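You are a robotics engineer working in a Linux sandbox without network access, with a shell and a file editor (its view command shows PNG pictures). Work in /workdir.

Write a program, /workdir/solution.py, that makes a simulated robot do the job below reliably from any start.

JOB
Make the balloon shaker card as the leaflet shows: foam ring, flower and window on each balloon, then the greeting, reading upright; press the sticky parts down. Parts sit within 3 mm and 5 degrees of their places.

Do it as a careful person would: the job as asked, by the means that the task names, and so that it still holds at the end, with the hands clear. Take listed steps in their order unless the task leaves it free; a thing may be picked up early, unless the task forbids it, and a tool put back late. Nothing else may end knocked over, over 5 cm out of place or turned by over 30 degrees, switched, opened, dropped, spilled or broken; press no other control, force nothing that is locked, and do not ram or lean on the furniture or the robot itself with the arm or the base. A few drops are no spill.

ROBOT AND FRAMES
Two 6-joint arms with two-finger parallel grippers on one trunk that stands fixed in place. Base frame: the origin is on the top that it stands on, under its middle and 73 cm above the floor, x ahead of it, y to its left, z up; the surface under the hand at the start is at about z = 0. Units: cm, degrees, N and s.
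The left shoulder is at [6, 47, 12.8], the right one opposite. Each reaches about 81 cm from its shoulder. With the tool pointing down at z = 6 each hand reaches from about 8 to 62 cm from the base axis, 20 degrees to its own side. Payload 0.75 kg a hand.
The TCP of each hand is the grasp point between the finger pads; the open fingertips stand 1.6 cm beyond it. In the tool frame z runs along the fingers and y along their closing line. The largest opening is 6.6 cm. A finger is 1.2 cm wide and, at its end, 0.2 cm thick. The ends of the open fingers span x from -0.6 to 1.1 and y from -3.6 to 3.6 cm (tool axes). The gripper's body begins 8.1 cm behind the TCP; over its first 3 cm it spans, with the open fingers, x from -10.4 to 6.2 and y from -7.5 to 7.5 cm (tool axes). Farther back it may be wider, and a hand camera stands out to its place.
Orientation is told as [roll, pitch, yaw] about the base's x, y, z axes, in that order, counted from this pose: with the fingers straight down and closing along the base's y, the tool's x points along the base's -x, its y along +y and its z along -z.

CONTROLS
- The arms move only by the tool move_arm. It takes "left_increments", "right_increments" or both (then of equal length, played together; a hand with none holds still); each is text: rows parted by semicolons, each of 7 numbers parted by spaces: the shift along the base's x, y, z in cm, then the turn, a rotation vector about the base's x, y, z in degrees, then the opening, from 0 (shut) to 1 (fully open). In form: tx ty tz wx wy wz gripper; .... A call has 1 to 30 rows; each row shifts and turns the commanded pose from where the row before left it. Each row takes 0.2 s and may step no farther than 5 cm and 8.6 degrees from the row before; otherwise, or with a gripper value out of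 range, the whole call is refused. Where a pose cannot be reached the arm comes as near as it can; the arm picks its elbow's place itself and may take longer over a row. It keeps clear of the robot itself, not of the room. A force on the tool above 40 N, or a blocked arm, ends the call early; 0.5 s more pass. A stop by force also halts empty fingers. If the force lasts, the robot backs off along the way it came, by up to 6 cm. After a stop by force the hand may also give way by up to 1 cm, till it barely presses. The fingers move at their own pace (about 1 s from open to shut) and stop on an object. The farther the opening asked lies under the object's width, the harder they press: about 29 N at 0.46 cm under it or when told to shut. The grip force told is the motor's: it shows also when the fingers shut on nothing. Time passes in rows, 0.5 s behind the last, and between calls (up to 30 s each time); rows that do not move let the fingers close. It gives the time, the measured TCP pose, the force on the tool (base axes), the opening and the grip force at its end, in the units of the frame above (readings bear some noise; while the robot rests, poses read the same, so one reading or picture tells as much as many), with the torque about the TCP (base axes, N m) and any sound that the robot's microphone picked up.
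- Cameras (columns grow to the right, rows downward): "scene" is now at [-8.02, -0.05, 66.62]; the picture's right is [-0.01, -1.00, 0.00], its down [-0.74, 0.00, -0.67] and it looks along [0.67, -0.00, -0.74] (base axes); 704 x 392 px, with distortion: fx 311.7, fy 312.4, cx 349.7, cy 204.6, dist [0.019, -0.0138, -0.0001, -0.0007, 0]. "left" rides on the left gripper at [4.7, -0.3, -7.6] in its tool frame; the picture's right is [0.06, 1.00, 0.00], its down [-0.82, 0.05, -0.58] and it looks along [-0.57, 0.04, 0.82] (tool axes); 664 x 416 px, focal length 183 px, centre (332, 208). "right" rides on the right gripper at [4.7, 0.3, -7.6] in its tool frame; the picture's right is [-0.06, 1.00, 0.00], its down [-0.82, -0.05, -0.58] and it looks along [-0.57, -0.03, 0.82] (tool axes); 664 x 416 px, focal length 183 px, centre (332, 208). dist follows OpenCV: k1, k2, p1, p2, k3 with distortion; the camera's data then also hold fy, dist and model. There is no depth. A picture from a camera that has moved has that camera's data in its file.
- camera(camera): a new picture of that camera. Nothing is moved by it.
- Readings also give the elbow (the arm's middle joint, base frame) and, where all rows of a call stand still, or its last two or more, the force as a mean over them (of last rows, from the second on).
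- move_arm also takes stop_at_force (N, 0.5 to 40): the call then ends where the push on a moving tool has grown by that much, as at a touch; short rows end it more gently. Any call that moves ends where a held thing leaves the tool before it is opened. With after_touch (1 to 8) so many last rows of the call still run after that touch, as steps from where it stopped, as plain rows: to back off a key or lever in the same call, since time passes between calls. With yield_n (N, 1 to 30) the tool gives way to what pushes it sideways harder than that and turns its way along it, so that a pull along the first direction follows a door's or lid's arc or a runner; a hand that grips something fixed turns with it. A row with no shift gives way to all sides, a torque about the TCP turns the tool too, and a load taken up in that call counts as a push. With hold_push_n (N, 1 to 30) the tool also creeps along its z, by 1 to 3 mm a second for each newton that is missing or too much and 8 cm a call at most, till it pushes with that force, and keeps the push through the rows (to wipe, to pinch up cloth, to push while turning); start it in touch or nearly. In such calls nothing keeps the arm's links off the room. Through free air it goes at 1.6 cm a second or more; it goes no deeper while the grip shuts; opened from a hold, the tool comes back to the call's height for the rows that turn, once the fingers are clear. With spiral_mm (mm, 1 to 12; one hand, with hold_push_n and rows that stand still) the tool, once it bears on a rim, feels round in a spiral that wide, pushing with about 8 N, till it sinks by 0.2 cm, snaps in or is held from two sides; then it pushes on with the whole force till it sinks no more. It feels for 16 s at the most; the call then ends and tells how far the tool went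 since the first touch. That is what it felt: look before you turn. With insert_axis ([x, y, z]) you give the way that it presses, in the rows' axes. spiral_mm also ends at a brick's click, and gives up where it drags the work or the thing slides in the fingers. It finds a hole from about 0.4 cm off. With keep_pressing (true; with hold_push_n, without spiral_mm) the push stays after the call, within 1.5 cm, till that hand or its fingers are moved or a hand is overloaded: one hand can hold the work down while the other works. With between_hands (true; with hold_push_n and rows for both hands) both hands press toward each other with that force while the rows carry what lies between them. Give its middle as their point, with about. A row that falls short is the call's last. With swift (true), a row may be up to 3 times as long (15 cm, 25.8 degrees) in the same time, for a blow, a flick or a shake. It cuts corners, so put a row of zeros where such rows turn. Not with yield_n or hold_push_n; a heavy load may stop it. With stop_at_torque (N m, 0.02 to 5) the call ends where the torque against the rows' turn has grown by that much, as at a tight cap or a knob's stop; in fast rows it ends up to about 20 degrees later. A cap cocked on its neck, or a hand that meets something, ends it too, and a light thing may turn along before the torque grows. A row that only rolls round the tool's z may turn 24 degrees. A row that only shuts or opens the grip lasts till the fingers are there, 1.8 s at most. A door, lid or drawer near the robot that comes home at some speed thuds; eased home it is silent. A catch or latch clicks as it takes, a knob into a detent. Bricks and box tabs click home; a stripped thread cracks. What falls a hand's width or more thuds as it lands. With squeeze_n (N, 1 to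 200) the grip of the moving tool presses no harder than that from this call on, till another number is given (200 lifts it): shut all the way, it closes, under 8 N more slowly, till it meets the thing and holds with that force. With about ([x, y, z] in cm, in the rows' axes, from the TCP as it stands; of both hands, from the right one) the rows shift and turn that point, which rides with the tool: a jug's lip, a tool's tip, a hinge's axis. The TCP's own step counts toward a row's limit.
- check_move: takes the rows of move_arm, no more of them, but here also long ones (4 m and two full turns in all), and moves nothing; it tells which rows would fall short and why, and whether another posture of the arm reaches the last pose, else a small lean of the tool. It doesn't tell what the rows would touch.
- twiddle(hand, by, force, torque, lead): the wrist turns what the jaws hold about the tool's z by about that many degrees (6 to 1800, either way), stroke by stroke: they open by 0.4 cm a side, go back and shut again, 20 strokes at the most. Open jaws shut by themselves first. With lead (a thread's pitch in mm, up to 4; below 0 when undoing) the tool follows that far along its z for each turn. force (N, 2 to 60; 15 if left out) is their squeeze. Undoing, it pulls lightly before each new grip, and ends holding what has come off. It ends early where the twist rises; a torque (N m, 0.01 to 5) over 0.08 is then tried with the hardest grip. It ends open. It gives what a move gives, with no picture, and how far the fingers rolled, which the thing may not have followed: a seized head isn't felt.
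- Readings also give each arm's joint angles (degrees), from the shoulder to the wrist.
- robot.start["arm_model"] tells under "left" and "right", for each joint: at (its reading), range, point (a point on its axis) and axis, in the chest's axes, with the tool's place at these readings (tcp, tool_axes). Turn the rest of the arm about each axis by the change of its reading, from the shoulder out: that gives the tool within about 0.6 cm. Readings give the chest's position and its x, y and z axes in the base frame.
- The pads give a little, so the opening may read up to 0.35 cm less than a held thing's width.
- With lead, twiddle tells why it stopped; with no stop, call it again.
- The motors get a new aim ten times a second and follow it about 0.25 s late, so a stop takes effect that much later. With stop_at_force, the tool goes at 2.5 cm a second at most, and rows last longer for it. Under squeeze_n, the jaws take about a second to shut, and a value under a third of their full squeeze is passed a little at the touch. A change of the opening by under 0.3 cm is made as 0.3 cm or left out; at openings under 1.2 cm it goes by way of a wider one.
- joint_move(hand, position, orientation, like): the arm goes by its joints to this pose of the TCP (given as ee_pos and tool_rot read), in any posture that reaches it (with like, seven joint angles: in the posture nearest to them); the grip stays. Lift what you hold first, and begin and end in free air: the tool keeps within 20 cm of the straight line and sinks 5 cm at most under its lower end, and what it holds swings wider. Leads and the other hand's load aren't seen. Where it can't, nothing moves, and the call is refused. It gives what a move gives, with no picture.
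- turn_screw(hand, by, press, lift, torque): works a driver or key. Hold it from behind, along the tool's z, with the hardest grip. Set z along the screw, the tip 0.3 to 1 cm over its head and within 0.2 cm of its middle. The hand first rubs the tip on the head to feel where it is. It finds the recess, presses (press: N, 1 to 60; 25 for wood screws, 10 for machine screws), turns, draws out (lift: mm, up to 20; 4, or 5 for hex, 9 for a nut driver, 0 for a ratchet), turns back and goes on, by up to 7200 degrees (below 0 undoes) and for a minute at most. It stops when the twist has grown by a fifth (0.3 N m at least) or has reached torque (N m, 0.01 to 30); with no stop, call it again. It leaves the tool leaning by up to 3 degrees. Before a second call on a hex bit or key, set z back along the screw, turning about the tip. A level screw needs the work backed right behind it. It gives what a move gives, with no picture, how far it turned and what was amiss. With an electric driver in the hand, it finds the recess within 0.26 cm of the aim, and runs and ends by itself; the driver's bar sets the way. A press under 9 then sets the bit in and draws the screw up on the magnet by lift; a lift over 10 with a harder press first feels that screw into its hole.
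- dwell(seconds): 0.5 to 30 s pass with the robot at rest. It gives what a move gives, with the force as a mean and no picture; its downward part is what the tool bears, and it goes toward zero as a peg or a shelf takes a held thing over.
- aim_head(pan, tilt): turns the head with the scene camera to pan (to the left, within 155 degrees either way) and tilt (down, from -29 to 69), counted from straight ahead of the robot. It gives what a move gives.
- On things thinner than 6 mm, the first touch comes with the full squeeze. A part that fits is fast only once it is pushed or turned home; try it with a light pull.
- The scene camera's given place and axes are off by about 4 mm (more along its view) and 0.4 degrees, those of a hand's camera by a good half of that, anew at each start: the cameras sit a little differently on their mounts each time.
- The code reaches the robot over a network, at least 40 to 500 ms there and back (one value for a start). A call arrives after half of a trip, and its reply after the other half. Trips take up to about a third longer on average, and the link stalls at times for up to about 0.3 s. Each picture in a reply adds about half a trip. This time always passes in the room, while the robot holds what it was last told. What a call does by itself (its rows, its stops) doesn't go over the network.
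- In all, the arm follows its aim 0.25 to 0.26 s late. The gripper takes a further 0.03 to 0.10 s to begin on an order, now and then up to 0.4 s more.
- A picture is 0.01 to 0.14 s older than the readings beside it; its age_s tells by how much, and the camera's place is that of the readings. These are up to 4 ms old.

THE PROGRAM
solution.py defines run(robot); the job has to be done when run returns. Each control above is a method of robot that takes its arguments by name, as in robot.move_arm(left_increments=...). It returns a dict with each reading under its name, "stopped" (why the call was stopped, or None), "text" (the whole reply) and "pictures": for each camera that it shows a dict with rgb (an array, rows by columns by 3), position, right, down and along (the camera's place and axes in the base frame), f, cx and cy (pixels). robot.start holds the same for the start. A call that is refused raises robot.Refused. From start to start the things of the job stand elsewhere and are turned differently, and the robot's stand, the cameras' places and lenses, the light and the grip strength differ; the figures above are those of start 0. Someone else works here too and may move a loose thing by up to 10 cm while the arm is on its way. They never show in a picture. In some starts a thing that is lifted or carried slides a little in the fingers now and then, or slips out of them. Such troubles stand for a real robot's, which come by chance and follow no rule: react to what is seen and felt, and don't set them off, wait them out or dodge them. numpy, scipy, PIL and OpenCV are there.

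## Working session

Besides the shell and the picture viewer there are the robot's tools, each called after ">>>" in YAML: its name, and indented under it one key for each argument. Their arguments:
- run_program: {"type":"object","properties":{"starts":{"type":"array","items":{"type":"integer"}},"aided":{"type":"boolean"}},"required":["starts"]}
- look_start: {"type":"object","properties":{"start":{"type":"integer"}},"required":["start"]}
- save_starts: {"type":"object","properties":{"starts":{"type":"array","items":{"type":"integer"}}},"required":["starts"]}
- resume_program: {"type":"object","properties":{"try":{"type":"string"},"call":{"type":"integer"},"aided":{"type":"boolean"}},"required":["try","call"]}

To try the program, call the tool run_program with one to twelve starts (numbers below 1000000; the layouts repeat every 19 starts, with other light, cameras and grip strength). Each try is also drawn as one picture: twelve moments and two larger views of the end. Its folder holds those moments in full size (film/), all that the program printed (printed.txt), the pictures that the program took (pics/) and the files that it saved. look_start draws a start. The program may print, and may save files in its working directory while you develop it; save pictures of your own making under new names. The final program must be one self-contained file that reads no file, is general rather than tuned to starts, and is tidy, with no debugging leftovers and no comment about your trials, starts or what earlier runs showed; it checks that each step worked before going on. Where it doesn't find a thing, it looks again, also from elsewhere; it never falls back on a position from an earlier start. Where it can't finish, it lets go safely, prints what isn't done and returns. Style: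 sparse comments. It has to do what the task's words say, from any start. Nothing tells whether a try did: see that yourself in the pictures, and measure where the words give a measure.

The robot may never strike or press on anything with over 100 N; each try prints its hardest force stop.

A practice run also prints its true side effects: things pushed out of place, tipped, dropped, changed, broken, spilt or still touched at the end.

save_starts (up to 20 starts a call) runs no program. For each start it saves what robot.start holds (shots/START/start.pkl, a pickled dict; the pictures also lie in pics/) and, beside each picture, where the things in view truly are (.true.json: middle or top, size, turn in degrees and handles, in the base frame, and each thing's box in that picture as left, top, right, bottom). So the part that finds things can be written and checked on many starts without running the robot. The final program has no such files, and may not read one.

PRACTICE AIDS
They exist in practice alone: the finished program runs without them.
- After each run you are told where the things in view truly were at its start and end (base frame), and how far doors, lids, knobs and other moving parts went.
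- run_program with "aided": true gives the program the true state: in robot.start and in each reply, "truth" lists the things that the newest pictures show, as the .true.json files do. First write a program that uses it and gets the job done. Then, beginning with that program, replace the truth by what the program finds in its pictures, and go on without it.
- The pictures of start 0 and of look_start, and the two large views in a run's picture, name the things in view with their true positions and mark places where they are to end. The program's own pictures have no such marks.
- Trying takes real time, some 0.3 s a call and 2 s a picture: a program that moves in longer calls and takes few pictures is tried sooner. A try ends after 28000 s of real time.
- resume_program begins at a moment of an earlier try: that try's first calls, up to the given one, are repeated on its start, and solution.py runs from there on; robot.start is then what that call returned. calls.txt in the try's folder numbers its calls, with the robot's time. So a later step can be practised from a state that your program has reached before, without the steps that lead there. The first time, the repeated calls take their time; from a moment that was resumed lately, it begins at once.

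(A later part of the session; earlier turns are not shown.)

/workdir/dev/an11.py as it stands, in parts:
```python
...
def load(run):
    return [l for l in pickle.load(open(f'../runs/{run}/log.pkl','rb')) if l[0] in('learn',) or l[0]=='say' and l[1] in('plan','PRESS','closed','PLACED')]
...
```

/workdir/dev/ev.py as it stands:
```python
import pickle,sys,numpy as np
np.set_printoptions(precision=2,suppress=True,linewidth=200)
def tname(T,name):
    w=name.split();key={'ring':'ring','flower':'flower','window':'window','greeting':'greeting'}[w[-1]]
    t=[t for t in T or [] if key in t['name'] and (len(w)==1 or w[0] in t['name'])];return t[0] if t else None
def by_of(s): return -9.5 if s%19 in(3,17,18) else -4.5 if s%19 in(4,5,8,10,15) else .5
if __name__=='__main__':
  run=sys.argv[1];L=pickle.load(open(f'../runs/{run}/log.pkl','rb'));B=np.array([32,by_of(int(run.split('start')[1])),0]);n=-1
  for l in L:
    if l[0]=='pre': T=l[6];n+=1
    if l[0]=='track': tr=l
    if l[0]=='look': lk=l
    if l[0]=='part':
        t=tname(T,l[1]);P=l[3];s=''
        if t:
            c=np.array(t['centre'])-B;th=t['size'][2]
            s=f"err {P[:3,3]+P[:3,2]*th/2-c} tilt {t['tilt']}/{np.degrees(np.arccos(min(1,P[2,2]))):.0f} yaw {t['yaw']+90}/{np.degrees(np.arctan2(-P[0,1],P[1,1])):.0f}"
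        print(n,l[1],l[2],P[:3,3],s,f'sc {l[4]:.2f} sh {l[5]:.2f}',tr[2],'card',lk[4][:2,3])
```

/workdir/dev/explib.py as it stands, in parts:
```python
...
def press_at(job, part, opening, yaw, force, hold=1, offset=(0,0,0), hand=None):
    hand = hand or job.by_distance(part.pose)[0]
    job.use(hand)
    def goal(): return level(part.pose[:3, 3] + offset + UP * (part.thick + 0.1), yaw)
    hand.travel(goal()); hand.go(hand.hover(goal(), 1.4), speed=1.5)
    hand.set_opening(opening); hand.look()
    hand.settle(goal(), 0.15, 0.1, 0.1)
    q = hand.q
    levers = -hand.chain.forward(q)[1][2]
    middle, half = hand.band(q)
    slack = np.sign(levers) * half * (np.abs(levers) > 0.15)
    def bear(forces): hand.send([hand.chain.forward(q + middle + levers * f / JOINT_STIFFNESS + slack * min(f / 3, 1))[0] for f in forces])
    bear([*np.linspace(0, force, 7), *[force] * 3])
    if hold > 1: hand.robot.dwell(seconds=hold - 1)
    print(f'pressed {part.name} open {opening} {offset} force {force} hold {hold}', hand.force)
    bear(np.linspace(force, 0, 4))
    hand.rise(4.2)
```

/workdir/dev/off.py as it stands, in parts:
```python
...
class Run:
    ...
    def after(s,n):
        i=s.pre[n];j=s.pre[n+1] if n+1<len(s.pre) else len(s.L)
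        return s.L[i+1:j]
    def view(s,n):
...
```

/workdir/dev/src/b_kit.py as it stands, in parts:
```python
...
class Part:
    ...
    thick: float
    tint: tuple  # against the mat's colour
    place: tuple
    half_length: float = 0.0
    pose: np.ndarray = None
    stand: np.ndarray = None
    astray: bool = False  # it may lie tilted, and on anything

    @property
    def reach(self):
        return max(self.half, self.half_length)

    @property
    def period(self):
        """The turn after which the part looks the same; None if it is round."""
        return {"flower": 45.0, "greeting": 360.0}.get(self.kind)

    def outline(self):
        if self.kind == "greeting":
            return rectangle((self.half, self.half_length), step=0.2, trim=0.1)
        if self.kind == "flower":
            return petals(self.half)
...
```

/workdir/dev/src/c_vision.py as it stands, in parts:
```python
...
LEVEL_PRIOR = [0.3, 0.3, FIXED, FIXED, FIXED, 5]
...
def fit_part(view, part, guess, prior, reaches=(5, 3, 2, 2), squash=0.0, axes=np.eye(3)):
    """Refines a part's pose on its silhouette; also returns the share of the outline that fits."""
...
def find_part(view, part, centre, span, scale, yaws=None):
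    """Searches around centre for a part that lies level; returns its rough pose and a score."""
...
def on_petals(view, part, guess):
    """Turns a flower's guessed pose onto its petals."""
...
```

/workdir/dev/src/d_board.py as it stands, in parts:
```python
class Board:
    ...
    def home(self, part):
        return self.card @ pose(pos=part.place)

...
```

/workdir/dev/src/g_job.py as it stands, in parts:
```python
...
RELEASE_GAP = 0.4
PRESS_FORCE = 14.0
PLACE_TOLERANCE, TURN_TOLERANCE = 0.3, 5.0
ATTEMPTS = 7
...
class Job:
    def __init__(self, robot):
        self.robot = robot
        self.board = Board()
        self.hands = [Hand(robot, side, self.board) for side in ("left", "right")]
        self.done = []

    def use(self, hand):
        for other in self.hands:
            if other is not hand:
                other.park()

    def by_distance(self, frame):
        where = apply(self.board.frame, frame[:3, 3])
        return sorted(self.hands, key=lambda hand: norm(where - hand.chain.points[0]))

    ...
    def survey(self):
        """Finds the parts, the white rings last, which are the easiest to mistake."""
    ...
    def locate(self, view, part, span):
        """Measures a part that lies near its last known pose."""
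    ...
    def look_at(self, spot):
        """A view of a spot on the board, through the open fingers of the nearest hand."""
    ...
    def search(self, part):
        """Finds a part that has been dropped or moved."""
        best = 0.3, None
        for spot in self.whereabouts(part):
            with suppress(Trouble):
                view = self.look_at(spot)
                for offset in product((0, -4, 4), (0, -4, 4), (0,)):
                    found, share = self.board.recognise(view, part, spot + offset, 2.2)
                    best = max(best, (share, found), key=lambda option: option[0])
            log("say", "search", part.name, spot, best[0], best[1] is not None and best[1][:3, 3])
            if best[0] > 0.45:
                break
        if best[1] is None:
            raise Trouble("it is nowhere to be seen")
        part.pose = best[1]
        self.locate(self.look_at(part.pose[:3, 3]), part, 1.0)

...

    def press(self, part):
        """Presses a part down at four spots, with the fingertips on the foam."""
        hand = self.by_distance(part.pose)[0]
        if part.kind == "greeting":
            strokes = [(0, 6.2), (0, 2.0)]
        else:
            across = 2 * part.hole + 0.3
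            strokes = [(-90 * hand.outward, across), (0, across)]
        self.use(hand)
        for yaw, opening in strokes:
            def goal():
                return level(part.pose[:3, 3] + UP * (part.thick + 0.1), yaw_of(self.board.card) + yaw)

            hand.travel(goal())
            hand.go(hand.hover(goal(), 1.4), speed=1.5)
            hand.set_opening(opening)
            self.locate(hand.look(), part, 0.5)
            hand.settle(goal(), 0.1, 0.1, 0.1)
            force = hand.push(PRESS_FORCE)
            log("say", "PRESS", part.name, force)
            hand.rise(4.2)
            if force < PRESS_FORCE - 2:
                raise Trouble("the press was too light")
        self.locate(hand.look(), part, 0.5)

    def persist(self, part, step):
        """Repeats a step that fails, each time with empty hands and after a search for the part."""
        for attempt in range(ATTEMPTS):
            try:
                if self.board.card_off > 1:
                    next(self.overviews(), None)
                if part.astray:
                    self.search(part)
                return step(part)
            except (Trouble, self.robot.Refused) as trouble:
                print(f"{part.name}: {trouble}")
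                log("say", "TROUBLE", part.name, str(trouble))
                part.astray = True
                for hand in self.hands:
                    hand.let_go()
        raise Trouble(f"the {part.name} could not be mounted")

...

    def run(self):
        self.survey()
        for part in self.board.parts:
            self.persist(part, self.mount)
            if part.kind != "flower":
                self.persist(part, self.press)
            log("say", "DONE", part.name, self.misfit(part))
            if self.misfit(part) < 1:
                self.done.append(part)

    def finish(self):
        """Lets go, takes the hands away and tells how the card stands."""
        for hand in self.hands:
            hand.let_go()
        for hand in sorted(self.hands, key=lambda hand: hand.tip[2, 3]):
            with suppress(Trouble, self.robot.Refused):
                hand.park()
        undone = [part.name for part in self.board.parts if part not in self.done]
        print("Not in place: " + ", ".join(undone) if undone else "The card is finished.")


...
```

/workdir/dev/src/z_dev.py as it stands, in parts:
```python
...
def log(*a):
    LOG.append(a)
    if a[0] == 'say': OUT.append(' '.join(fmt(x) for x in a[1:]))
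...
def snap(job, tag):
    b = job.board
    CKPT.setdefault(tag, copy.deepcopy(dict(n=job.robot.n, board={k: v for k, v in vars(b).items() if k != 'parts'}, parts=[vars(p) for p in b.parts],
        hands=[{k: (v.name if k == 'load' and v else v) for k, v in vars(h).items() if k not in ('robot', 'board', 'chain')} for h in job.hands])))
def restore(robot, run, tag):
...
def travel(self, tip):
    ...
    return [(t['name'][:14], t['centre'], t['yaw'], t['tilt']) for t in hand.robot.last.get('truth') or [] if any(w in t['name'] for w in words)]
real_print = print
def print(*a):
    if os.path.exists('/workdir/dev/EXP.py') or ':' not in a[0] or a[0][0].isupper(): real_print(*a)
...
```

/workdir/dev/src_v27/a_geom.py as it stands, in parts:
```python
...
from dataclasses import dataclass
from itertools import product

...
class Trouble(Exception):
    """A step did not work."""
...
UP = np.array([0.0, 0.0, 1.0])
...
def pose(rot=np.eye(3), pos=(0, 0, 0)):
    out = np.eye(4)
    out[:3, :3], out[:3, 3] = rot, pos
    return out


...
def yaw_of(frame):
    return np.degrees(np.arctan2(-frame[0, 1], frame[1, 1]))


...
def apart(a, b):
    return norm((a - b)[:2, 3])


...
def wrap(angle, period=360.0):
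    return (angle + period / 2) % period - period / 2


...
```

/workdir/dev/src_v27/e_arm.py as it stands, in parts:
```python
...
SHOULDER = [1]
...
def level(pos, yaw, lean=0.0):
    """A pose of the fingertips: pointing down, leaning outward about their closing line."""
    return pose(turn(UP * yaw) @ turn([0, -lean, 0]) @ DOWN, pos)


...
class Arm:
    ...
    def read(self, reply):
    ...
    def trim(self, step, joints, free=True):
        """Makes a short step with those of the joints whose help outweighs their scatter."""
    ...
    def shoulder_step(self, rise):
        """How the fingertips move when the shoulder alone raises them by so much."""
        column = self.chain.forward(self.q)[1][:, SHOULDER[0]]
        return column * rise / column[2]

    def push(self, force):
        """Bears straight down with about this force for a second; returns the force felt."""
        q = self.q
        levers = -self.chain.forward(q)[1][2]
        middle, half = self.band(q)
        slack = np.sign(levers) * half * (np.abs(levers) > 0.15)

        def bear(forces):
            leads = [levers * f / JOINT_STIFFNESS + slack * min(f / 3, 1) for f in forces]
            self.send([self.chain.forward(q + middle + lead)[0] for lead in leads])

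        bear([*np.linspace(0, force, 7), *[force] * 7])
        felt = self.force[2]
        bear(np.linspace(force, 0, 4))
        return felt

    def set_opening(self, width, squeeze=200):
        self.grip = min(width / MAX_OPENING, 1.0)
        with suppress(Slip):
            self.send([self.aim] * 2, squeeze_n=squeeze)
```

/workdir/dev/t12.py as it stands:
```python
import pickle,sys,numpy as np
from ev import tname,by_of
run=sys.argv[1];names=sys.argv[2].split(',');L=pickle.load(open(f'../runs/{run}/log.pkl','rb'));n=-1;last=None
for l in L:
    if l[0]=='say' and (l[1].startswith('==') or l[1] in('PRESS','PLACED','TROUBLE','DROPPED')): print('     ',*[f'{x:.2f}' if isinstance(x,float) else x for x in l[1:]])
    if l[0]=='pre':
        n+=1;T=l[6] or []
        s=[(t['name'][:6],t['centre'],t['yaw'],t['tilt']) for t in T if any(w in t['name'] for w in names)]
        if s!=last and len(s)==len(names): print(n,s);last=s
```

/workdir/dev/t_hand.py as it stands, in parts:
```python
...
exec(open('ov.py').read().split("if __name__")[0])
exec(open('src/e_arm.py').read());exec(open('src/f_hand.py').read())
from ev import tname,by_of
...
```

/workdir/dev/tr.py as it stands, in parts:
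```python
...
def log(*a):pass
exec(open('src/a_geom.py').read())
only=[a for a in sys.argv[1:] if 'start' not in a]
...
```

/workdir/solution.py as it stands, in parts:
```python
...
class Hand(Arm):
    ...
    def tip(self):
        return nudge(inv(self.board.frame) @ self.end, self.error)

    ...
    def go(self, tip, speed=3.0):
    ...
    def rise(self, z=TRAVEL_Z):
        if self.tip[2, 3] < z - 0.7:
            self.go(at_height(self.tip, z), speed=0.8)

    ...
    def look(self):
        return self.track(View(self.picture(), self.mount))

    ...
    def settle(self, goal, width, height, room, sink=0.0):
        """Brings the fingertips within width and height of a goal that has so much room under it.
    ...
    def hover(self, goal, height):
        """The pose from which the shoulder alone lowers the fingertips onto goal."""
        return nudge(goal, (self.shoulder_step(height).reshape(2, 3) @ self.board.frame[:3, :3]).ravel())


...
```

>>> resume_program:
  try: "036_start212"
  call: 46
  aided: true

```text
start 212: the program ran to its end; ended at 200 s after 34 calls; force stops 0; side effects: none; picture: runs/053_start212/film.png
truly, at the start (base frame, cm): large sticky foam ring middle [33.5, 5.5, 2.9], turned -90.0 degrees; gold flower charm middle [25.5, 21.0, 2.8], turned -90.0 degrees; pink balloon window middle [33.5, -33.0, 2.7], turned -90.0 degrees; medium sticky foam ring middle [25.5, -24.5, 2.9], turned -90.0 degrees; purple flower charm middle [33.5, -40.0, 2.8], turned -90.0 degrees; teal balloon window middle [33.5, 14.0, 2.7], turned -90.0 degrees; small sticky foam ring middle [25.5, 13.0, 2.9], turned -90.0 degrees; red flower charm middle [33.5, 21.0, 2.8], turned -90.0 degrees; orange balloon window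 middle [33.5, -24.5, 2.7], turned -90.0 degrees; blue greeting strip middle [25.5, -35.7, 2.8], turned -90.0 degrees; yellow t-shirt middle [33.5, 41.6, 2.8], its own corners (two of the hem, then the upper outer ends) [[39.8, 39.8, 0.2], [36.9, 48.5, 0.2], [33.9, 51.2, 0.1], [37.9, 33.4, 0.1]], the middle of its top edge [23.5, 43.7, 0.2], 21% lying open; printed balloon card middle [29.2, -9.5, 1.8], turned -90.0 degrees; shaker card board middle [32.0, -9.5, 1.4], turned -90.0 degrees; die sandwich leaflet middle [60.8, 78.6, 13.3], turned -90.0 degrees
truly, at the end (base frame, cm): large sticky foam ring middle [33.5, 5.5, 2.9], turned -90.0 degrees; gold flower charm middle [25.5, 21.0, 2.8], turned -90.0 degrees; pink balloon window middle [33.5, -33.0, 2.7], turned -90.0 degrees; medium sticky foam ring middle [25.5, -24.5, 2.9], turned -90.0 degrees; purple flower charm middle [33.5, -40.0, 2.8], turned -90.0 degrees; teal balloon window middle [33.5, 14.0, 2.7], turned -90.0 degrees; small sticky foam ring middle [25.5, 13.0, 2.9], turned -90.0 degrees; red flower charm middle [33.5, 21.0, 2.8], turned -90.0 degrees; blue greeting strip middle [24.8, -9.5, 2.0], turned -90.0 degrees; printed balloon card middle [29.2, -9.5, 1.8], turned -90.0 degrees; shaker card board middle [32.0, -9.5, 1.4], turned -90.0 degrees; yellow t-shirt middle [33.5, 41.6, 2.8], its own corners (two of the hem, then the upper outer ends) [[39.8, 39.8, 0.2], [36.9, 48.5, 0.2], [33.9, 51.2, 0.1], [37.9, 33.4, 0.1]], the middle of its top edge [23.5, 43.7, 0.2], 21% lying open; shaker card leaflet middle [59.2, -4.3, 13.3], turned -93.0 degrees
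press_at(job, g, 6.2, 0, 14, 1); press_at(job, g, 6.2, 0, 14, 1); robot.dwell(seconds=30); robot.dwell(seconds=10)
pressed greeting open 6.2 (0, 0, 0) force 14 hold 1 [ 4.69  9.19 22.62]
pressed greeting open 6.2 (0, 0, 0) force 14 hold 1 [ 2.77  5.04 21.45]
   lifted w 1.78 [('blue g', [24.9, -9.5, 2.3], 0), ('printe', [29.2, -9.5, 1.8], 0)]
```

>>> resume_program:
  try: "036_start212"
  call: 46
  aided: true

```text
start 212: the program ran to its end; ended at 203 s after 35 calls; force stops 0; side effects: none; picture: runs/054_start212/film.png
truly, at the start (base frame, cm): large sticky foam ring middle [33.5, 5.5, 2.9], turned -90.0 degrees; gold flower charm middle [25.5, 21.0, 2.8], turned -90.0 degrees; pink balloon window middle [33.5, -33.0, 2.7], turned -90.0 degrees; medium sticky foam ring middle [25.5, -24.5, 2.9], turned -90.0 degrees; purple flower charm middle [33.5, -40.0, 2.8], turned -90.0 degrees; teal balloon window middle [33.5, 14.0, 2.7], turned -90.0 degrees; small sticky foam ring middle [25.5, 13.0, 2.9], turned -90.0 degrees; red flower charm middle [33.5, 21.0, 2.8], turned -90.0 degrees; orange balloon window middle [33.5, -24.5, 2.7], turned -90.0 degrees; blue greeting strip middle [25.5, -35.7, 2.8], turned -90.0 degrees; yellow t-shirt middle [33.5, 41.6, 2.8], its own corners (two of the hem, then the upper outer ends) [[39.8, 39.8, 0.2], [36.9, 48.5, 0.2], [33.9, 51.2, 0.1], [37.9, 33.4, 0.1]], the middle of its top edge [23.5, 43.7, 0.2], 21% lying open; printed balloon card middle [29.2, -9.5, 1.8], turned -90.0 degrees; shaker card board middle [32.0, -9.5, 1.4], turned -90.0 degrees; die sandwich leaflet middle [60.8, 78.6, 13.3], turned -90.0 degrees
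truly, at the end (base frame, cm): large sticky foam ring middle [33.5, 5.5, 2.9], turned -90.0 degrees; gold flower charm middle [25.5, 21.0, 2.8], turned -90.0 degrees; pink balloon window middle [33.5, -33.0, 2.7], turned -90.0 degrees; medium sticky foam ring middle [25.5, -24.5, 2.9], turned -90.0 degrees; purple flower charm middle [33.5, -40.0, 2.8], turned -90.0 degrees; teal balloon window middle [33.5, 14.0, 2.7], turned -90.0 degrees; small sticky foam ring middle [25.5, 13.0, 2.9], turned -90.0 degrees; red flower charm middle [33.5, 21.0, 2.8], turned -90.0 degrees; blue greeting strip middle [24.8, -9.5, 2.0], turned -90.0 degrees; printed balloon card middle [29.2, -9.5, 1.8], turned -90.0 degrees; shaker card board middle [32.0, -9.5, 1.4], turned -90.0 degrees; yellow t-shirt middle [33.5, 41.6, 2.8], its own corners (two of the hem, then the upper outer ends) [[39.8, 39.8, 0.2], [36.9, 48.5, 0.2], [33.9, 51.2, 0.1], [37.9, 33.4, 0.1]], the middle of its top edge [23.5, 43.7, 0.2], 21% lying open; shaker card leaflet middle [59.2, -4.3, 13.3], turned -93.0 degrees
press_at(job, g, 6.2, 0, 14, 1); robot.dwell(seconds=30); robot.dwell(seconds=10); press_at(job, g, 2.0, 0, 14, 1)
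pressed greeting open 6.2 (0, 0, 0) force 14 hold 1 [ 4.29  8.28 25.04]
pressed greeting open 2.0 (0, 0, 0) force 14 hold 1 [ 2.65  3.81 20.57]
   lifted w 1.78 [('blue g', [24.9, -9.4, 2.4], 1), ('printe', [29.2, -9.5, 1.8], 0)]
```

```bash
cd /workdir/dev; python3 t12.py 033_start307 "gold,purple,red f,printed" | awk '/mount red/{f=1} f' | head -90 | cut -c1-220
```

```text
      == mount red flower 387
89 [('gold f', [31.1, -4.2, 2.0], 0.0, 0), ('purple', [32.1, -10.3, 2.0], -90.0, 0), ('red fl', [33.6, 21.1, 6.1], -90.0, 0), ('printe', [29.2, -9.5, 1.8], -90.0, 0)]
      DROPPED red flower 0.53
90 [('gold f', [31.1, -4.2, 2.0], 0.0, 0), ('purple', [32.1, -10.3, 2.0], -90.0, 0), ('red fl', [32.1, -0.5, 2.0], -90.0, 6), ('printe', [29.2, -9.5, 1.8], -90.0, 0)]
      TROUBLE red flower it has slipped from the fingers
      == search red flower 407
      == mount red flower 422
      TROUBLE red flower stopped in row 2 (right hand): the force on the tool passed its limit at 40 N (the readings are from after the stop); the commanded pose is now the measured one
      == search red flower 431
97 [('gold f', [31.1, -4.2, 2.0], 0.0, 0), ('purple', [32.1, -10.3, 2.0], -90.0, 0), ('red fl', [31.8, -0.4, 1.9], -85.0, 6), ('printe', [29.2, -9.5, 1.8], -90.0, 0)]
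      == mount red flower 435
      TROUBLE red flower the fingers have missed it
      == search red flower 460
101 [('gold f', [31.1, -4.2, 2.0], 0.0, 0), ('purple', [32.1, -10.3, 2.0], -90.0, 0), ('red fl', [31.8, -0.3, 1.9], -85.0, 6), ('printe', [29.2, -9.5, 1.8], -90.0, 0)]
      == mount red flower 466
      TROUBLE red flower the fingers have missed it
      == search red flower 478
105 [('gold f', [-1.0, -33.1, 0.2], 145.0, 0), ('purple', [9.2, -35.5, 0.2], 49.0, 0), ('red fl', [30.6, 0.1, 2.1], -40.0, 20), ('printe', [29.1, -9.2, 1.9], -89.0, 1)]
      == mount red flower 483
109 [('gold f', [-1.0, -33.1, 0.2], 145.0, 0), ('purple', [9.2, -35.5, 0.2], 49.0, 0), ('red fl', [30.5, 0.4, 6.4], -40.0, 17), ('printe', [29.1, -9.3, 1.9], -89.0, 1)]
110 [('gold f', [-1.0, -33.1, 0.2], 145.0, 0), ('purple', [9.2, -35.5, 0.2], 49.0, 0), ('red fl', [30.9, -15.5, 7.0], -46.0, 1), ('printe', [29.1, -9.3, 1.9], -89.0, 1)]
111 [('gold f', [-1.0, -33.1, 0.2], 145.0, 0), ('purple', [9.2, -35.5, 0.2], 49.0, 0), ('red fl', [30.8, -15.4, 3.1], -46.0, 0), ('printe', [29.1, -9.3, 1.9], -89.0, 1)]
112 [('gold f', [-1.0, -33.1, 0.2], 145.0, 0), ('purple', [9.2, -35.5, 0.2], 49.0, 0), ('red fl', [30.7, -15.4, 2.8], -45.0, 0), ('printe', [29.1, -9.3, 1.9], -89.0, 1)]
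113 [('gold f', [-1.0, -33.1, 0.2], 145.0, 0), ('purple', [9.2, -35.5, 0.2], 49.0, 0), ('red fl', [30.6, -15.5, 2.8], -46.0, 1), ('printe', [29.1, -9.3, 1.9], -89.0, 1)]
114 [('gold f', [-1.0, -33.1, 0.2], 145.0, 0), ('purple', [9.2, -35.5, 0.2], 49.0, 0), ('red fl', [30.6, -15.5, 2.0], -46.0, 1), ('printe', [29.1, -9.3, 1.9], -89.0, 1)]
      PLACED red flower 0.09 0.70
      == mount pink window 514
      DROPPED pink window 0.44
      TROUBLE pink window it has slipped from the fingers
      == search pink window 529
      == mount pink window 540
      PLACED pink window 0.04 0.00
      == press pink window 565
      PRESS pink window 23.91
131 [('gold f', [-1.0, -33.1, 0.2], 145.0, 0), ('purple', [9.2, -35.5, 0.2], 49.0, 0), ('red fl', [30.6, -15.6, 2.0], -45.0, 1), ('printe', [29.0, -9.4, 1.9], -89.0, 1)]
      PRESS pink window 21.55
132 [('gold f', [-1.0, -33.1, 0.2], 145.0, 0), ('purple', [9.2, -35.5, 0.2], 49.0, 0), ('red fl', [30.6, -15.4, 2.0], -46.0, 1), ('printe', [29.1, -9.2, 1.9], -89.0, 1)]
      == mount teal window 610
      DROPPED teal window 0.42
      TROUBLE teal window it has slipped from the fingers
      == search teal window 627
      == mount teal window 645
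147 [('gold f', [-1.0, -33.1, 0.2], 145.0, 0), ('purple', [9.2, -35.5, 0.2], 49.0, 0), ('red fl', [30.6, -15.4, 2.0], -46.0, 1), ('printe', [29.0, -9.1, 1.9], -89.0, 1)]
      PLACED teal window 0.16 0.00
      == press teal window 672
      PRESS teal window 18.84
149 [('gold f', [-1.0, -33.1, 0.2], 145.0, 0), ('purple', [9.2, -35.5, 0.2], 49.0, 0), ('red fl', [30.6, -15.4, 2.0], -46.0, 1), ('printe', [29.0, -9.2, 1.9], -89.0, 1)]
      PRESS teal window 22.29
150 [('gold f', [-1.0, -33.1, 0.2], 145.0, 0), ('purple', [9.2, -35.5, 0.2], 49.0, 0), ('red fl', [30.6, -15.5, 2.0], -46.0, 1), ('printe', [29.0, -9.2, 1.9], -89.0, 1)]
      == mount orange window 693
      DROPPED orange window 0.49
      TROUBLE orange window it has slipped from the fingers
      == search orange window 708
      == mount orange window 714
      PLACED orange window 0.03 0.00
      == press orange window 738
      PRESS orange window 25.25
      PRESS orange window 20.49
      == mount greeting 759
      DROPPED greeting 0.63
      TROUBLE greeting it has slipped from the fingers
      == search greeting 775
      == mount greeting 782
      PLACED greeting 0.06 0.13
      == press greeting 805
      PRESS greeting 24.79
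181 [('gold f', [-1.0, -33.1, 0.2], 145.0, 0), ('purple', [9.2, -35.5, 0.2], 49.0, 0), ('red fl', [30.6, -15.6, 2.0], -45.0, 1), ('printe', [29.0, -9.3, 1.9], -89.0, 1)]
      PRESS greeting 23.76
```

```bash
cd /workdir/dev; awk '/mount red/{f=1} f' ../runs/033_start307/say.txt | head -70 | cut -c1-150
```

```text
== mount red flower 387
plan red flower left -67.50 32.00 -0.00 [ 0.11 -0.27  0.26] 3.00 0.00 1
  settle [ 0.12  0.05  0.    0.11 -0.02  0.51] 0.87
  settle [ 0.12 -0.01  0.   -0.08 -0.06  0.42] -0.01
  settle [-0.01  0.02  0.    0.16 -0.23 -0.17] 0.12
  settle [ 0.01  0.06 -0.    0.28 -0.35 -0.11] 0.00
closed 1.75
DROPPED red flower 0.53
TROUBLE red flower it has slipped from the fingers
== search red flower 407
search red flower [-1.24 -5.24  4.28] 0.30 False
search red flower [-0.78  0.71  4.  ] 0.32 [0.2  6.14 2.22]
search red flower [-0.32  6.65  3.72] 0.99 [0.07 9.1  1.78]
== mount red flower 422
plan red flower right 67.50 0.00 0.37 [0.   0.   0.07] 3.00 0.00 1
  settle [-0.06 -0.02  0.    0.   -0.19  0.29] 0.93
  settle [-0.07 -0.03  0.   -0.06  0.02  0.25] 0.15
TROUBLE red flower stopped in row 2 (right hand): the force on the tool passed its limit at 40 N (the readings are from after the stop); the commanded
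== search red flower 431
search red flower [0.08 9.06 1.78] 1.00 [-0.16  9.16  1.77]
== mount red flower 435
plan red flower right 67.50 0.00 5.40 [0.   0.   0.07] 3.00 0.00 1
  settle [ 0.06  0.06  0.    0.13 -0.09  0.37] 0.97
  settle [ 0.01  0.04 -0.    0.31 -0.06  0.54] 0.46
  settle [ 0.07  0.06  0.    0.27 -0.12  0.54] 0.25
  settle [ 0.02 -0.04  0.    0.24 -0.1   0.54] 0.21
  settle [ 0.04 -0.05  0.    0.27 -0.01  0.63] 0.21
  settle [ 0.04 -0.06  0.    0.17  0.03  0.63] 0.21
  settle [ 0.04 -0.06  0.    0.08  0.06  0.64] 0.21
  settle [ 0.04 -0.06  0.    0.08  0.06  0.64] 0.21
  settle [ 0.04 -0.03  0.    0.08  0.06  0.64] 0.21
  settle [ 0.05  0.   -0.    0.3  -0.02  0.73] 0.24
  settle [-0.   -0.09  0.   -0.02  0.09  0.64] 0.21
  settle [-0.01 -0.08  0.   -0.12  0.12  0.55] 0.20
  settle [ 0.   -0.06  0.   -0.03  0.09  0.44] 0.21
  settle [ 0.04 -0.    0.    0.17  0.03  0.43] 0.21
  settle [ 0.07 -0.01  0.    0.17  0.03  0.43] 0.21
  settle [ 0.12  0.08  0.    0.29 -0.01  0.43] 0.24
  settle [ 0.11  0.07  0.    0.29 -0.01  0.43] 0.24
  settle [ 0.1   0.05  0.    0.25 -0.1   0.44] 0.23
closed 0.00
TROUBLE red flower the fingers have missed it
== search red flower 460
search red flower [-0.19  9.16  1.77] 1.00 [-0.18  9.19  1.77]
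== mount red flower 466
plan red flower right 67.50 0.00 5.41 [0.   0.   0.07] 3.00 0.00 1
  settle [-0.08  0.14  0.   -0.11  0.13  0.17] 0.75
  settle [-0.05  0.17  0.   -0.11  0.13  0.15] 0.18
  settle [-0.02  0.02  0.   -0.47  0.14 -0.12] 0.24
  settle [-0.   -0.1   0.   -0.45 -0.11 -0.  ] 0.42
  settle [ 0.01 -0.1   0.   -0.59 -0.02 -0.1 ] 0.18
closed 0.00
TROUBLE red flower the fingers have missed it
== search red flower 478
card offset [-0.11  0.34  0.22  1.04 -0.16  0.63] [85.] [80]
search red flower [-0.19  9.17  1.77] 0.94 [-1.4   9.79  1.66]
card offset [-0.12  0.34  0.21  1.09 -0.2   0.63] [85.] [80]
== mount red flower 483
plan red flower right 90.00 12.00 3.79 [-0.   -0.04  0.11] 3.00 0.00 12
card offset [-0.11  0.34  0.21  1.14 -0.11  0.61] [88.] [83]
card offset [-0.13  0.34  0.2   1.24 -0.35  0.61] [80.] [73]
  settle [ 0.06  0.08  0.   -0.9   0.09  0.31] 1.09
  settle [ 0.04  0.16  0.   -0.93  0.19  0.31] 0.32
  settle [-0.02 -0.02  0.   -1.36  0.48 -0.  ] 0.31
  settle [ 0.02  0.01  0.   -1.36  0.38  0.01] 0.31
  settle [-0.02 -0.11  0.   -1.41  0.3   0.02] 0.46
  settle [ 0.1  -0.06  0.   -1.25  0.2   0.12] 0.09
  settle [-0.03 -0.14  0.   -1.56  0.53  0.  ] -0.02
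closed 1.75
card offset [-0.11  0.23  0.21  1.26 -0.28  0.74] [85.] [85]
```

```bash
cd /workdir/dev; cat > t14.py <<'E'
from off import *
pairs={'pink window':'gold flower','teal window':'purple flower','orange window':'red flower'}
for run in sys.argv[1:]:
    R=Run(run);out=[]
    last={}
    for n in range(len(R.pre)):
        for l in R.after(n):
            if l[0]=='part' and l[1] in pairs and l[2]=='lie': last[l[1]]=n
    for w,n in last.items():
        v,b=R.view(n);p=R.P[pairs[w]];old=p.pose
        yaws = yaw_of(p.pose) + np.arange(-12.0, 13.0, 4.0)
        guess,sc=find_part(v,p,p.pose[:3,3],(0.8,0.8),10.0,yaws)
        f,sh=fit_part(v,p,on_petals(v,p,guess),LEVEL_PRIOR)
        out.append(f'{p.name[:4]} d {apart(f,old):.2f} turn {wrap(yaw_of(f)-yaw_of(old),45):.1f} sc {sc:.2f} sh {sh:.2f}')
    print(run,' | '.join(out))
E
python3 t14.py 031_start2{12..23} 033_start307
```

```text
031_start212 gold d 0.01 turn -0.3 sc 0.60 sh 1.00 | purp d 0.08 turn -0.2 sc 0.72 sh 0.99 | red  d 0.11 turn -0.2 sc 0.74 sh 1.00
031_start213 gold d 0.10 turn -0.1 sc 0.54 sh 0.78 | purp d 0.07 turn -0.3 sc 0.72 sh 1.00 | red  d 0.10 turn -0.4 sc 0.73 sh 0.90
031_start214 gold d 0.08 turn 0.1 sc 0.55 sh 0.90 | purp d 0.07 turn -0.0 sc 0.71 sh 0.99 | red  d 0.13 turn -0.1 sc 0.72 sh 0.88
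031_start215 gold d 0.16 turn -0.2 sc 0.59 sh 0.99 | purp d 0.06 turn -0.2 sc 0.71 sh 0.99 | red  d 0.08 turn -0.6 sc 0.72 sh 0.92
031_start216 gold d 0.15 turn 0.4 sc 0.54 sh 1.00 | purp d 0.07 turn 0.5 sc 0.71 sh 0.97 | red  d 0.09 turn -0.2 sc 0.72 sh 0.81
031_start217 gold d 0.09 turn -0.4 sc 0.55 sh 0.72 | purp d 0.05 turn 0.3 sc 0.72 sh 0.99 | red  d 0.09 turn 0.2 sc 0.74 sh 1.00
031_start218 gold d 0.14 turn 0.4 sc 0.56 sh 0.93 | purp d 0.03 turn -0.7 sc 0.72 sh 0.96 | red  d 0.06 turn 0.1 sc 0.73 sh 1.00
031_start219 gold d 0.07 turn 0.1 sc 0.65 sh 1.00 | purp d 0.07 turn 0.0 sc 0.72 sh 0.92 | red  d 0.12 turn 0.4 sc 0.74 sh 1.00
031_start220 gold d 0.05 turn 0.1 sc 0.59 sh 1.00 | purp d 0.12 turn -0.6 sc 0.71 sh 1.00 | red  d 0.09 turn -0.1 sc 0.73 sh 0.94
031_start221 gold d 0.25 turn 0.2 sc 0.55 sh 0.69 | purp d 0.05 turn -1.0 sc 0.69 sh 1.00 | red  d 0.03 turn -0.5 sc 0.72 sh 0.88
031_start222 gold d 0.04 turn -0.2 sc 0.57 sh 0.99 | purp d 0.11 turn -0.5 sc 0.72 sh 1.00 | red  d 0.09 turn 0.2 sc 0.73 sh 1.00
031_start223 gold d 0.03 turn 0.1 sc 0.56 sh 0.81 | purp d 0.08 turn -0.4 sc 0.70 sh 1.00 | red  d 0.08 turn 0.2 sc 0.73 sh 1.00
033_start307 gold d 1.13 turn -0.6 sc 0.00 sh 0.00 | purp d 1.13 turn 0.0 sc 0.00 sh 0.00 | red  d 0.12 turn -0.3 sc 0.71 sh 0.72
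```

```bash
cd /workdir/dev; cat > t14.py <<'E'
from off import *
pairs={'pink window':'gold flower','teal window':'purple flower','orange window':'red flower'}
for run in sys.argv[1:]:
    R=Run(run);out=[]
    last={}
    pl={l[2]:l[3] for l in R.L if l[0]=='say' and l[1]=='PLACED'}
    for n in range(len(R.pre)):
        for l in R.after(n):
            if l[0]=='part' and l[1] in pairs and l[2]=='lie': last[l[1]]=n
    for w,n in last.items():
        v,b=R.view(n);p=R.P[pairs[w]];old=p.pose
        yaws = yaw_of(p.pose) + np.arange(-12.0, 13.0, 4.0)
        guess,sc=find_part(v,p,p.pose[:3,3],(0.8,0.8),10.0,yaws)
        f,sh=fit_part(v,p,on_petals(v,p,guess),LEVEL_PRIOR)
        out.append(f'{p.name[:4]} placed {pl[p.name]:.2f} end {apart(f,b.home(p)):.2f} turn {wrap(yaw_of(f)-yaw_of(b.card),45):4.1f}')
    print(run,' | '.join(out))
E
python3 t14.py 031_start2{12..23}
```

```text
031_start212 gold placed 0.07 end 0.07 turn -0.1 | purp placed 0.05 end 0.02 turn -0.0 | red  placed 0.14 end 0.11 turn -2.7
031_start213 gold placed 0.09 end 0.11 turn -0.8 | purp placed 0.06 end 0.07 turn  0.9 | red  placed 0.09 end 0.06 turn -0.7
031_start214 gold placed 0.06 end 0.07 turn  0.0 | purp placed 0.07 end 0.09 turn  0.6 | red  placed 0.20 end 0.14 turn -0.2
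031_start215 gold placed 0.14 end 0.18 turn  0.0 | purp placed 0.07 end 0.08 turn  1.6 | red  placed 0.05 end 0.03 turn -0.8
031_start216 gold placed 0.03 end 0.08 turn  0.1 | purp placed 0.03 end 0.04 turn -0.0 | red  placed 0.05 end 0.07 turn -0.4
031_start217 gold placed 0.13 end 0.15 turn -0.4 | purp placed 0.07 end 0.05 turn  0.2 | red  placed 0.10 end 0.07 turn  0.5
031_start218 gold placed 0.13 end 0.15 turn  1.5 | purp placed 0.06 end 0.03 turn -0.5 | red  placed 0.07 end 0.04 turn -1.1
031_start219 gold placed 0.08 end 0.10 turn  0.1 | purp placed 0.04 end 0.07 turn  0.4 | red  placed 0.05 end 0.01 turn  0.9
031_start220 gold placed 0.10 end 0.11 turn -0.2 | purp placed 0.07 end 0.09 turn  0.6 | red  placed 0.10 end 0.09 turn -1.1
031_start221 gold placed 0.12 end 0.16 turn -0.6 | purp placed 0.05 end 0.05 turn  0.9 | red  placed 0.07 end 0.09 turn -3.4
031_start222 gold placed 0.20 end 0.20 turn -0.0 | purp placed 0.07 end 0.04 turn -0.0 | red  placed 0.12 end 0.12 turn -0.5
031_start223 gold placed 0.14 end 0.14 turn -0.1 | purp placed 0.10 end 0.10 turn  0.4 | red  placed 0.11 end 0.14 turn -0.1
```

```bash
cd /workdir/dev; cp -r src src_v33; python3 - <<'E'
import re
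def sub(f,a,b):
    s=open('src/'+f).read(); assert s.count(a)==1,(f,a,s.count(a)); open('src/'+f,'w').write(s.replace(a,b))
sub('a_geom.py','from itertools import product','from itertools import groupby, product')
sub('b_kit.py','''    @property
    def period(self):''','''    @property
    def sticky(self):
        return self.kind != "flower"

    @property
    def period(self):''')
sub('e_arm.py','''    def push(self, force):
        """Bears straight down with about this force for a second; returns the force felt."""''','''    def push(self, force, seconds):
        """Bears straight down with about this force; returns the force felt."""''')
sub('e_arm.py','''        bear([*np.linspace(0, force, 7), *[force] * 7])
''','''        bear([*np.linspace(0, force, 7), *[force] * 3])
        self.read(self.robot.dwell(seconds=seconds))
''')
sub('g_job.py','PRESS_FORCE = 14.0\n','PRESS_FORCE, PRESS_SECONDS = 14.0, 12.0\nSETTING_SECONDS = 30.0\n')
sub('g_job.py','self.done = []','self.done = set()')
sub('g_job.py','if best[0] > 0.45:','if best[0] > 0.55:')
s=open('src/g_job.py').read()
a=s.index('    def press(self, part):');b=s.index('    def persist(')
s=s[:a]+'''    def press(self, part):
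        """Presses a sticky part down, with both fingertips over its foam."""
        hand = self.by_distance(part.pose)[0]
        if part.kind == "greeting":
            strokes = [(0, 6.2), (0, 2.0)]
        else:
            across = 2 * part.hole + 0.3
            strokes = [(-90 * hand.outward, across), (0, across)]
        self.use(hand)
        for yaw, opening in strokes[:VARIANT[0]]:
            def goal():
                return level(part.pose[:3, 3] + UP * (part.thick + 0.1), yaw_of(self.board.card) + yaw)

            hand.travel(goal())
            hand.go(hand.hover(goal(), 1.4), speed=1.5)
            hand.set_opening(opening)
            self.locate(hand.look(), part, 0.5)
            hand.settle(goal(), 0.1, 0.1, 0.1)
            force = hand.push(PRESS_FORCE, VARIANT[1])
            log("say", "PRESS", part.name, force)
            hand.rise(4.2)
            if force < PRESS_FORCE - 2:
                raise Trouble("the press was too light")

'''+s[b:]
a=s.index('    def run(self):');b=s.index('    def finish(')
s=s[:a]+'''    def review(self, parts):
        """Looks again at mounted parts and notes which of them lie right; returns those to be mounted anew."""
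        again = []
        for part in parts:
            try:
                self.locate(self.look_at(part.pose[:3, 3]), part, 0.8)
            except Trouble:
                part.astray = True
            misfit = np.inf if part.astray else self.misfit(part)
            log("say", "DONE", part.name, misfit)
            (self.done.add if misfit < 1 else self.done.discard)(part)
            if misfit > (2 if part.sticky else 1):
                again.append(part)
        return again

    def complete(self, parts):
        """Does one step of the leaflet."""
        todo = parts
        for _ in range(3):
            for part in todo:
                self.persist(part, self.mount)
                if part.sticky:
                    self.persist(part, self.press)
            todo = self.review(parts)
            if not todo:
                return

    def run(self):
        self.survey()
        for _, parts in groupby(self.board.parts, key=lambda part: part.kind):
            self.complete(list(parts))
        self.review([part for part in self.board.parts if part.kind in ("flower", "window")])
        self.use(None)
        self.robot.dwell(seconds=SETTING_SECONDS)

'''+s[b:]
open('src/g_job.py','w').write(s)
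s=open('src/z_dev.py').read()
s=s.replace("real_print = print\n",'''VARIANT = [1, PRESS_SECONDS]
def heights(job, tag):
    T = job.robot.camera(camera='scene').get('truth') or []
    out = ' '.join(f"{t['name'][:6].strip()} {t['centre'][2]}" for t in T if any(w in t['name'] for w in ('ring', 'window', 'greeting', 'flower', 'printed')) and (t['centre'][2] < 5 or 'printed' in t['name']))
    real_print(tag, VARIANT, 'low:', out); log('say', tag, out); log('truth', tag, T)
def tilt_test(job):
    part = job.board.parts[1]
    hand = job.by_distance(part.pose)[0]
    log('truth', 'before', job.robot.camera(camera='scene').get('truth'))
    job.use(hand)
    def goal(): return level(job.board.home(part)[:3, 3] + UP * 0.15, -65 * hand.outward)
    hand.travel(goal()); hand.set_opening(5.8); hand.go(hand.hover(goal(), 1.0), speed=1.0); hand.look()
    hand.settle(goal(), 0.1, 0.08, 0.15)
    hand.set_opening(4.4, 12)
    with suppress(Slip): hand.trim(hand.shoulder_step(0.6), SHOULDER)
    p = hand.tip[:3, 3] * [1, 1, 0]
    for z, lean in ((6, 0), (14, 0), (16, 25), (18, 50), (19, 75)):
        hand.go(level(p + UP * z, -65 * hand.outward, lean), speed=0.8)
    job.robot.dwell(seconds=3)
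    job.robot.aim_head(pan=0, tilt=50)
    heights(job, 'TILT')
    for z, lean in ((17, 35), (14, 0), (3.0, 0)):
        hand.go(level(p + UP * z, -65 * hand.outward, lean), speed=1.0)
if os.path.exists('/workdir/dev/TILT.txt'):
    real_job_run = Job.run
    def job_run(self):
        options = eval(open('/workdir/dev/TILT.txt').read())
        VARIANT[:] = options[int(abs(self.robot.start['left_ee_pos'][1]) * 100 + abs(self.robot.start['right_ee_pos'][0]) * 100) % len(options)]
        real_job_run(self); snap(self, f'end {self.robot.n}'); tilt_test(self)
    Job.run = job_run
real_print = print
''')
open('src/z_dev.py','w').write(s)
E
cat > EXP.py <<'E'
job = restore(robot, '031_start212', 'mount large ring 4')
P = {p.name: p for p in job.board.parts}
job.complete([P['medium ring']])
VARIANT[:] = 2, 0.8
job.complete([P['greeting']])
job.use(None); robot.dwell(seconds=30)
tilt_test(job)
job.finish()
E
cat src/[a-z]_*.py > ../solution.py; python3 -c "import ast;ast.parse(open('../solution.py').read())"
```

```text
(no output)
```

>>> resume_program:
  try: "031_start212"
  call: 4
  aided: true

```text
start 212: the program ran to its end; ended at 289 s after 111 calls; force stops 0; side effects: none; picture: runs/055_start212/film.png
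truly, at the start (base frame, cm): large sticky foam ring middle [33.5, 5.5, 2.9], turned -90.0 degrees; gold flower charm middle [25.5, 21.0, 2.8], turned -90.0 degrees; pink balloon window middle [33.5, -33.0, 2.7], turned -90.0 degrees; medium sticky foam ring middle [25.5, -24.5, 2.9], turned -90.0 degrees; purple flower charm middle [33.5, -40.0, 2.8], turned -90.0 degrees; teal balloon window middle [33.5, 14.0, 2.7], turned -90.0 degrees; small sticky foam ring middle [25.5, 13.0, 2.9], turned -90.0 degrees; red flower charm middle [33.5, 21.0, 2.8], turned -90.0 degrees; orange balloon window middle [33.5, -24.5, 2.7], turned -90.0 degrees; blue greeting strip middle [25.5, -35.7, 2.8], turned -90.0 degrees; yellow t-shirt middle [33.5, 41.6, 2.8], its own corners (two of the hem, then the upper outer ends) [[39.8, 39.8, 0.2], [36.9, 48.5, 0.2], [33.9, 51.2, 0.1], [37.9, 33.4, 0.1]], the middle of its top edge [23.5, 43.7, 0.2], 21% lying open; printed balloon card middle [29.2, -9.5, 1.8], turned -90.0 degrees; shaker card board middle [32.0, -9.5, 1.4], turned -90.0 degrees; die sandwich leaflet middle [60.8, 78.6, 13.3], turned -90.0 degrees
truly, at the end (base frame, cm): large sticky foam ring middle [33.5, 5.5, 2.9], turned -90.0 degrees; gold flower charm middle [25.5, 21.0, 2.8], turned -90.0 degrees; pink balloon window middle [33.5, -33.0, 2.7], turned -90.0 degrees; medium sticky foam ring middle [32.1, -10.0, 2.2], turned -90.0 degrees; purple flower charm middle [33.5, -40.0, 2.8], turned -90.0 degrees; teal balloon window middle [33.5, 14.0, 2.7], turned -90.0 degrees; small sticky foam ring middle [25.5, 13.0, 2.9], turned -90.0 degrees; red flower charm middle [33.5, 21.0, 2.8], turned -90.0 degrees; orange balloon window middle [33.5, -24.5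, 2.7], turned -90.0 degrees; blue greeting strip middle [24.8, -9.3, 2.1], turned -90.0 degrees; yellow t-shirt middle [33.5, 41.6, 2.8], its own corners (two of the hem, then the upper outer ends) [[39.8, 39.8, 0.2], [36.9, 48.5, 0.2], [33.9, 51.2, 0.1], [37.9, 33.4, 0.1]], the middle of its top edge [23.5, 43.7, 0.2], 21% lying open; printed balloon card middle [29.2, -9.3, 1.9], turned -90.0 degrees; shaker card board middle [32.0, -9.5, 1.4], turned -90.0 degrees
TILT [2, 0.8] low: large 2.9 gold f 2.8 pink b 2.7 medium 2.2 purple 2.8 teal b 2.7 small 2.9 red fl 2.8 orange 2.7 blue g 2.1 printe 1.9
Not in place: large ring, small ring, gold flower, purple flower, red flower, pink window, teal window, orange window
```

```bash
cd /workdir/dev; grep -v settle ../runs/055_start212/say.txt; python3 - <<'E'
import pickle,numpy as np
np.set_printoptions(precision=2,suppress=True,linewidth=200)
L=pickle.load(open('../runs/055_start212/log.pkl','rb'))
on=False
for l in L:
    if l[0]=='truth': on=True
    if on and l[0]=='move':
        r=l[3];s=l[1]
        print(r['clock'],s,np.array(r[s+'_ee_pos']),r[s+'_tool_rot'],r[s+'_gripper_width'],r[s+'_finger_force'],r[s+'_wrist_force'],r['stopped'])
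    if on and l[0]=='say': print(l[1:])
E
tail -25 ../runs/055_start212/calls.txt; python3 -c "
import pickle;print(list(pickle.load(open('../runs/055_start212/ckpt.pkl','rb'))))"
```

```text
== mount medium ring 4
plan medium ring right 67.50 0.00 0.02 [0.   0.   0.15] 6.00 0.00 1
closed 4.55
down [-0.01 -0.01  0.03  0.06  0.07  0.02]
PLACED medium ring 0.04 0.00
== press medium ring 27
PRESS medium ring 18.85
DONE medium ring 0.09
== mount greeting 41
plan greeting right 90.00 0.00 0.00 [0.   0.   0.07] 3.00 0.00 1
closed 1.78
down [ 0.02  0.06 -0.06 -0.07  0.08  0.11]
PLACED greeting 0.04 0.05
== press greeting 61
PRESS greeting 22.15
PRESS greeting 22.46
DONE greeting 0.14
TILT large 2.9 gold f 2.8 pink b 2.7 medium 2.2 purple 2.8 teal b 2.7 small 2.9 red fl 2.8 orange 2.7 blue g 2.1 printe 1.9
222.7 right [ 31.68 -13.94  13.77] [-2.1, 0.8, 65.8] 6.55 0.0 [-5.0, -8.1, -4.2] None
225.7 right [ 32.49 -10.     7.51] [-2.5, 0.9, 66.4] 6.55 0.1 [-1.7, -2.6, -1.5] None
227.0 right [32.49 -9.99  7.52] [-2.5, 0.9, 66.4] 5.85 0.0 [0.0, -1.1, -1.4] None
230.2 right [32.54 -9.67  4.55] [-2.4, -0.4, 66.0] 5.85 0.1 [-2.7, -4.0, -2.5] None
('  settle', array([ 0.04, -0.02,  0.  , -0.13,  0.26,  0.19]), np.float64(1.0446263567502954))
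233.2 right [32.51 -9.75  3.66] [-2.4, 0.5, 66.3] 5.85 0.1 [1.6, 3.6, 0.2] None
('  settle', array([-0.03, -0.07,  0.  , -0.24,  0.52, -0.15]), np.float64(0.15857521868704905))
235.6 right [32.5  -9.79  3.47] [-2.4, 0.7, 66.2] 5.85 0.0 [0.8, -0.7, -1.2] None
('  settle', array([-0.03, -0.06,  0.  , -0.22,  0.55, -0.06]), np.float64(-0.030493730834454835))
237.5 right [32.49 -9.72  3.46] [-2.4, 0.6, 66.1] 4.44 1.9 [2.8, 5.1, 0.6] None
240.2 right [32.51 -9.71  3.7 ] [-2.4, 0.6, 66.2] 4.44 2.1 [2.9, 5.5, -1.6] None
242.7 right [32.55 -9.68  5.96] [-2.4, 0.7, 66.0] 4.37 0.1 [-5.1, -6.6, -1.3] stopped in row 7 (right hand): the held thing left the tool; the commanded pose is now the measured one
246.4 right [32.42 -9.66  7.63] [-1.9, 0.9, 66.2] 4.37 0.1 [0.9, 1.9, 0.2] None
251.5 right [32.42 -9.82 15.77] [-1.9, 0.9, 66.2] 4.37 0.1 [1.2, 1.3, 1.0] None
254.8 right [ 32.23 -10.21  17.63] [-2.3, -23.8, 67.2] 4.37 0.0 [2.6, 6.5, 2.3] None
258.2 right [ 32.1  -10.98  19.4 ] [-3.2, -49.2, 68.5] 4.37 0.1 [2.2, 1.4, -1.7] None
261.5 right [ 31.68 -11.31  19.73] [-7.5, -73.7, 73.6] 4.37 0.1 [-1.6, -2.1, -3.1] None
('TILT', 'large 2.9 gold f 2.8 pink b 2.7 medium 2.2 purple 2.8 teal b 2.7 small 2.9 red fl 2.8 orange 2.7 blue g 2.1 printe 1.9')
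270.5 right [ 32.11 -10.78  18.33] [-2.3, -33.6, 67.3] 4.37 0.1 [-3.8, -4.6, -5.0] None
274.2 right [32.53 -9.56 15.23] [-2.0, 1.6, 66.3] 4.37 0.1 [2.4, 4.5, -0.2] None
279.5 right [32.66 -9.74  4.36] [-1.9, 0.9, 66.0] 4.37 0.0 [1.3, 0.6, -1.7] None
280.7 right [32.66 -9.73  4.37] [-1.9, 0.9, 66.0] 5.07 0.1 [2.1, 2.4, -1.2] None
284.2 right [32.55 -9.72  7.59] [-1.8, 0.8, 65.8] 5.07 0.0 [2.7, 2.4, -0.3] None
287.5 right [ 30.45 -15.74  15.59] [-1.8, 0.7, 65.8] 5.07 0.0 [4.0, 5.2, 1.0] None
91 225.7 s move_arm
92 227.0 s move_arm
93 230.2 s move_arm
94 230.4 s camera
95 233.2 s move_arm
96 235.6 s move_arm
97 237.5 s move_arm
98 240.2 s move_arm
99 242.7 s move_arm
100 243.5 s joint_move
101 246.4 s move_arm
102 251.5 s move_arm
103 254.8 s move_arm
104 258.2 s move_arm
105 261.5 s move_arm
106 265.1 s dwell
107 266.4 s aim_head
108 266.6 s camera
109 270.5 s move_arm
110 274.2 s move_arm
111 279.5 s move_arm
112 280.7 s move_arm
113 284.2 s move_arm
114 287.5 s move_arm
115 289.0 s joint_move
['mount medium ring 4', 'press medium ring 27', 'mount greeting 41', 'press greeting 61', 'start']
```

```bash
cd /workdir/dev; sed -i 's/hand.set_opening(4.4, 12)/hand.set_opening(3.5, 14)/' src/z_dev.py; cat > EXP.py <<'E'
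job = restore(robot, '055_start212', 'press greeting 61')
P = {p.name: p for p in job.board.parts}
VARIANT[:] = 2, 0.8
job.press(P['greeting'])
job.use(None); robot.dwell(seconds=15)
tilt_test(job)
E
cat src/[a-z]_*.py > ../solution.py
```

```text
(no output)
```

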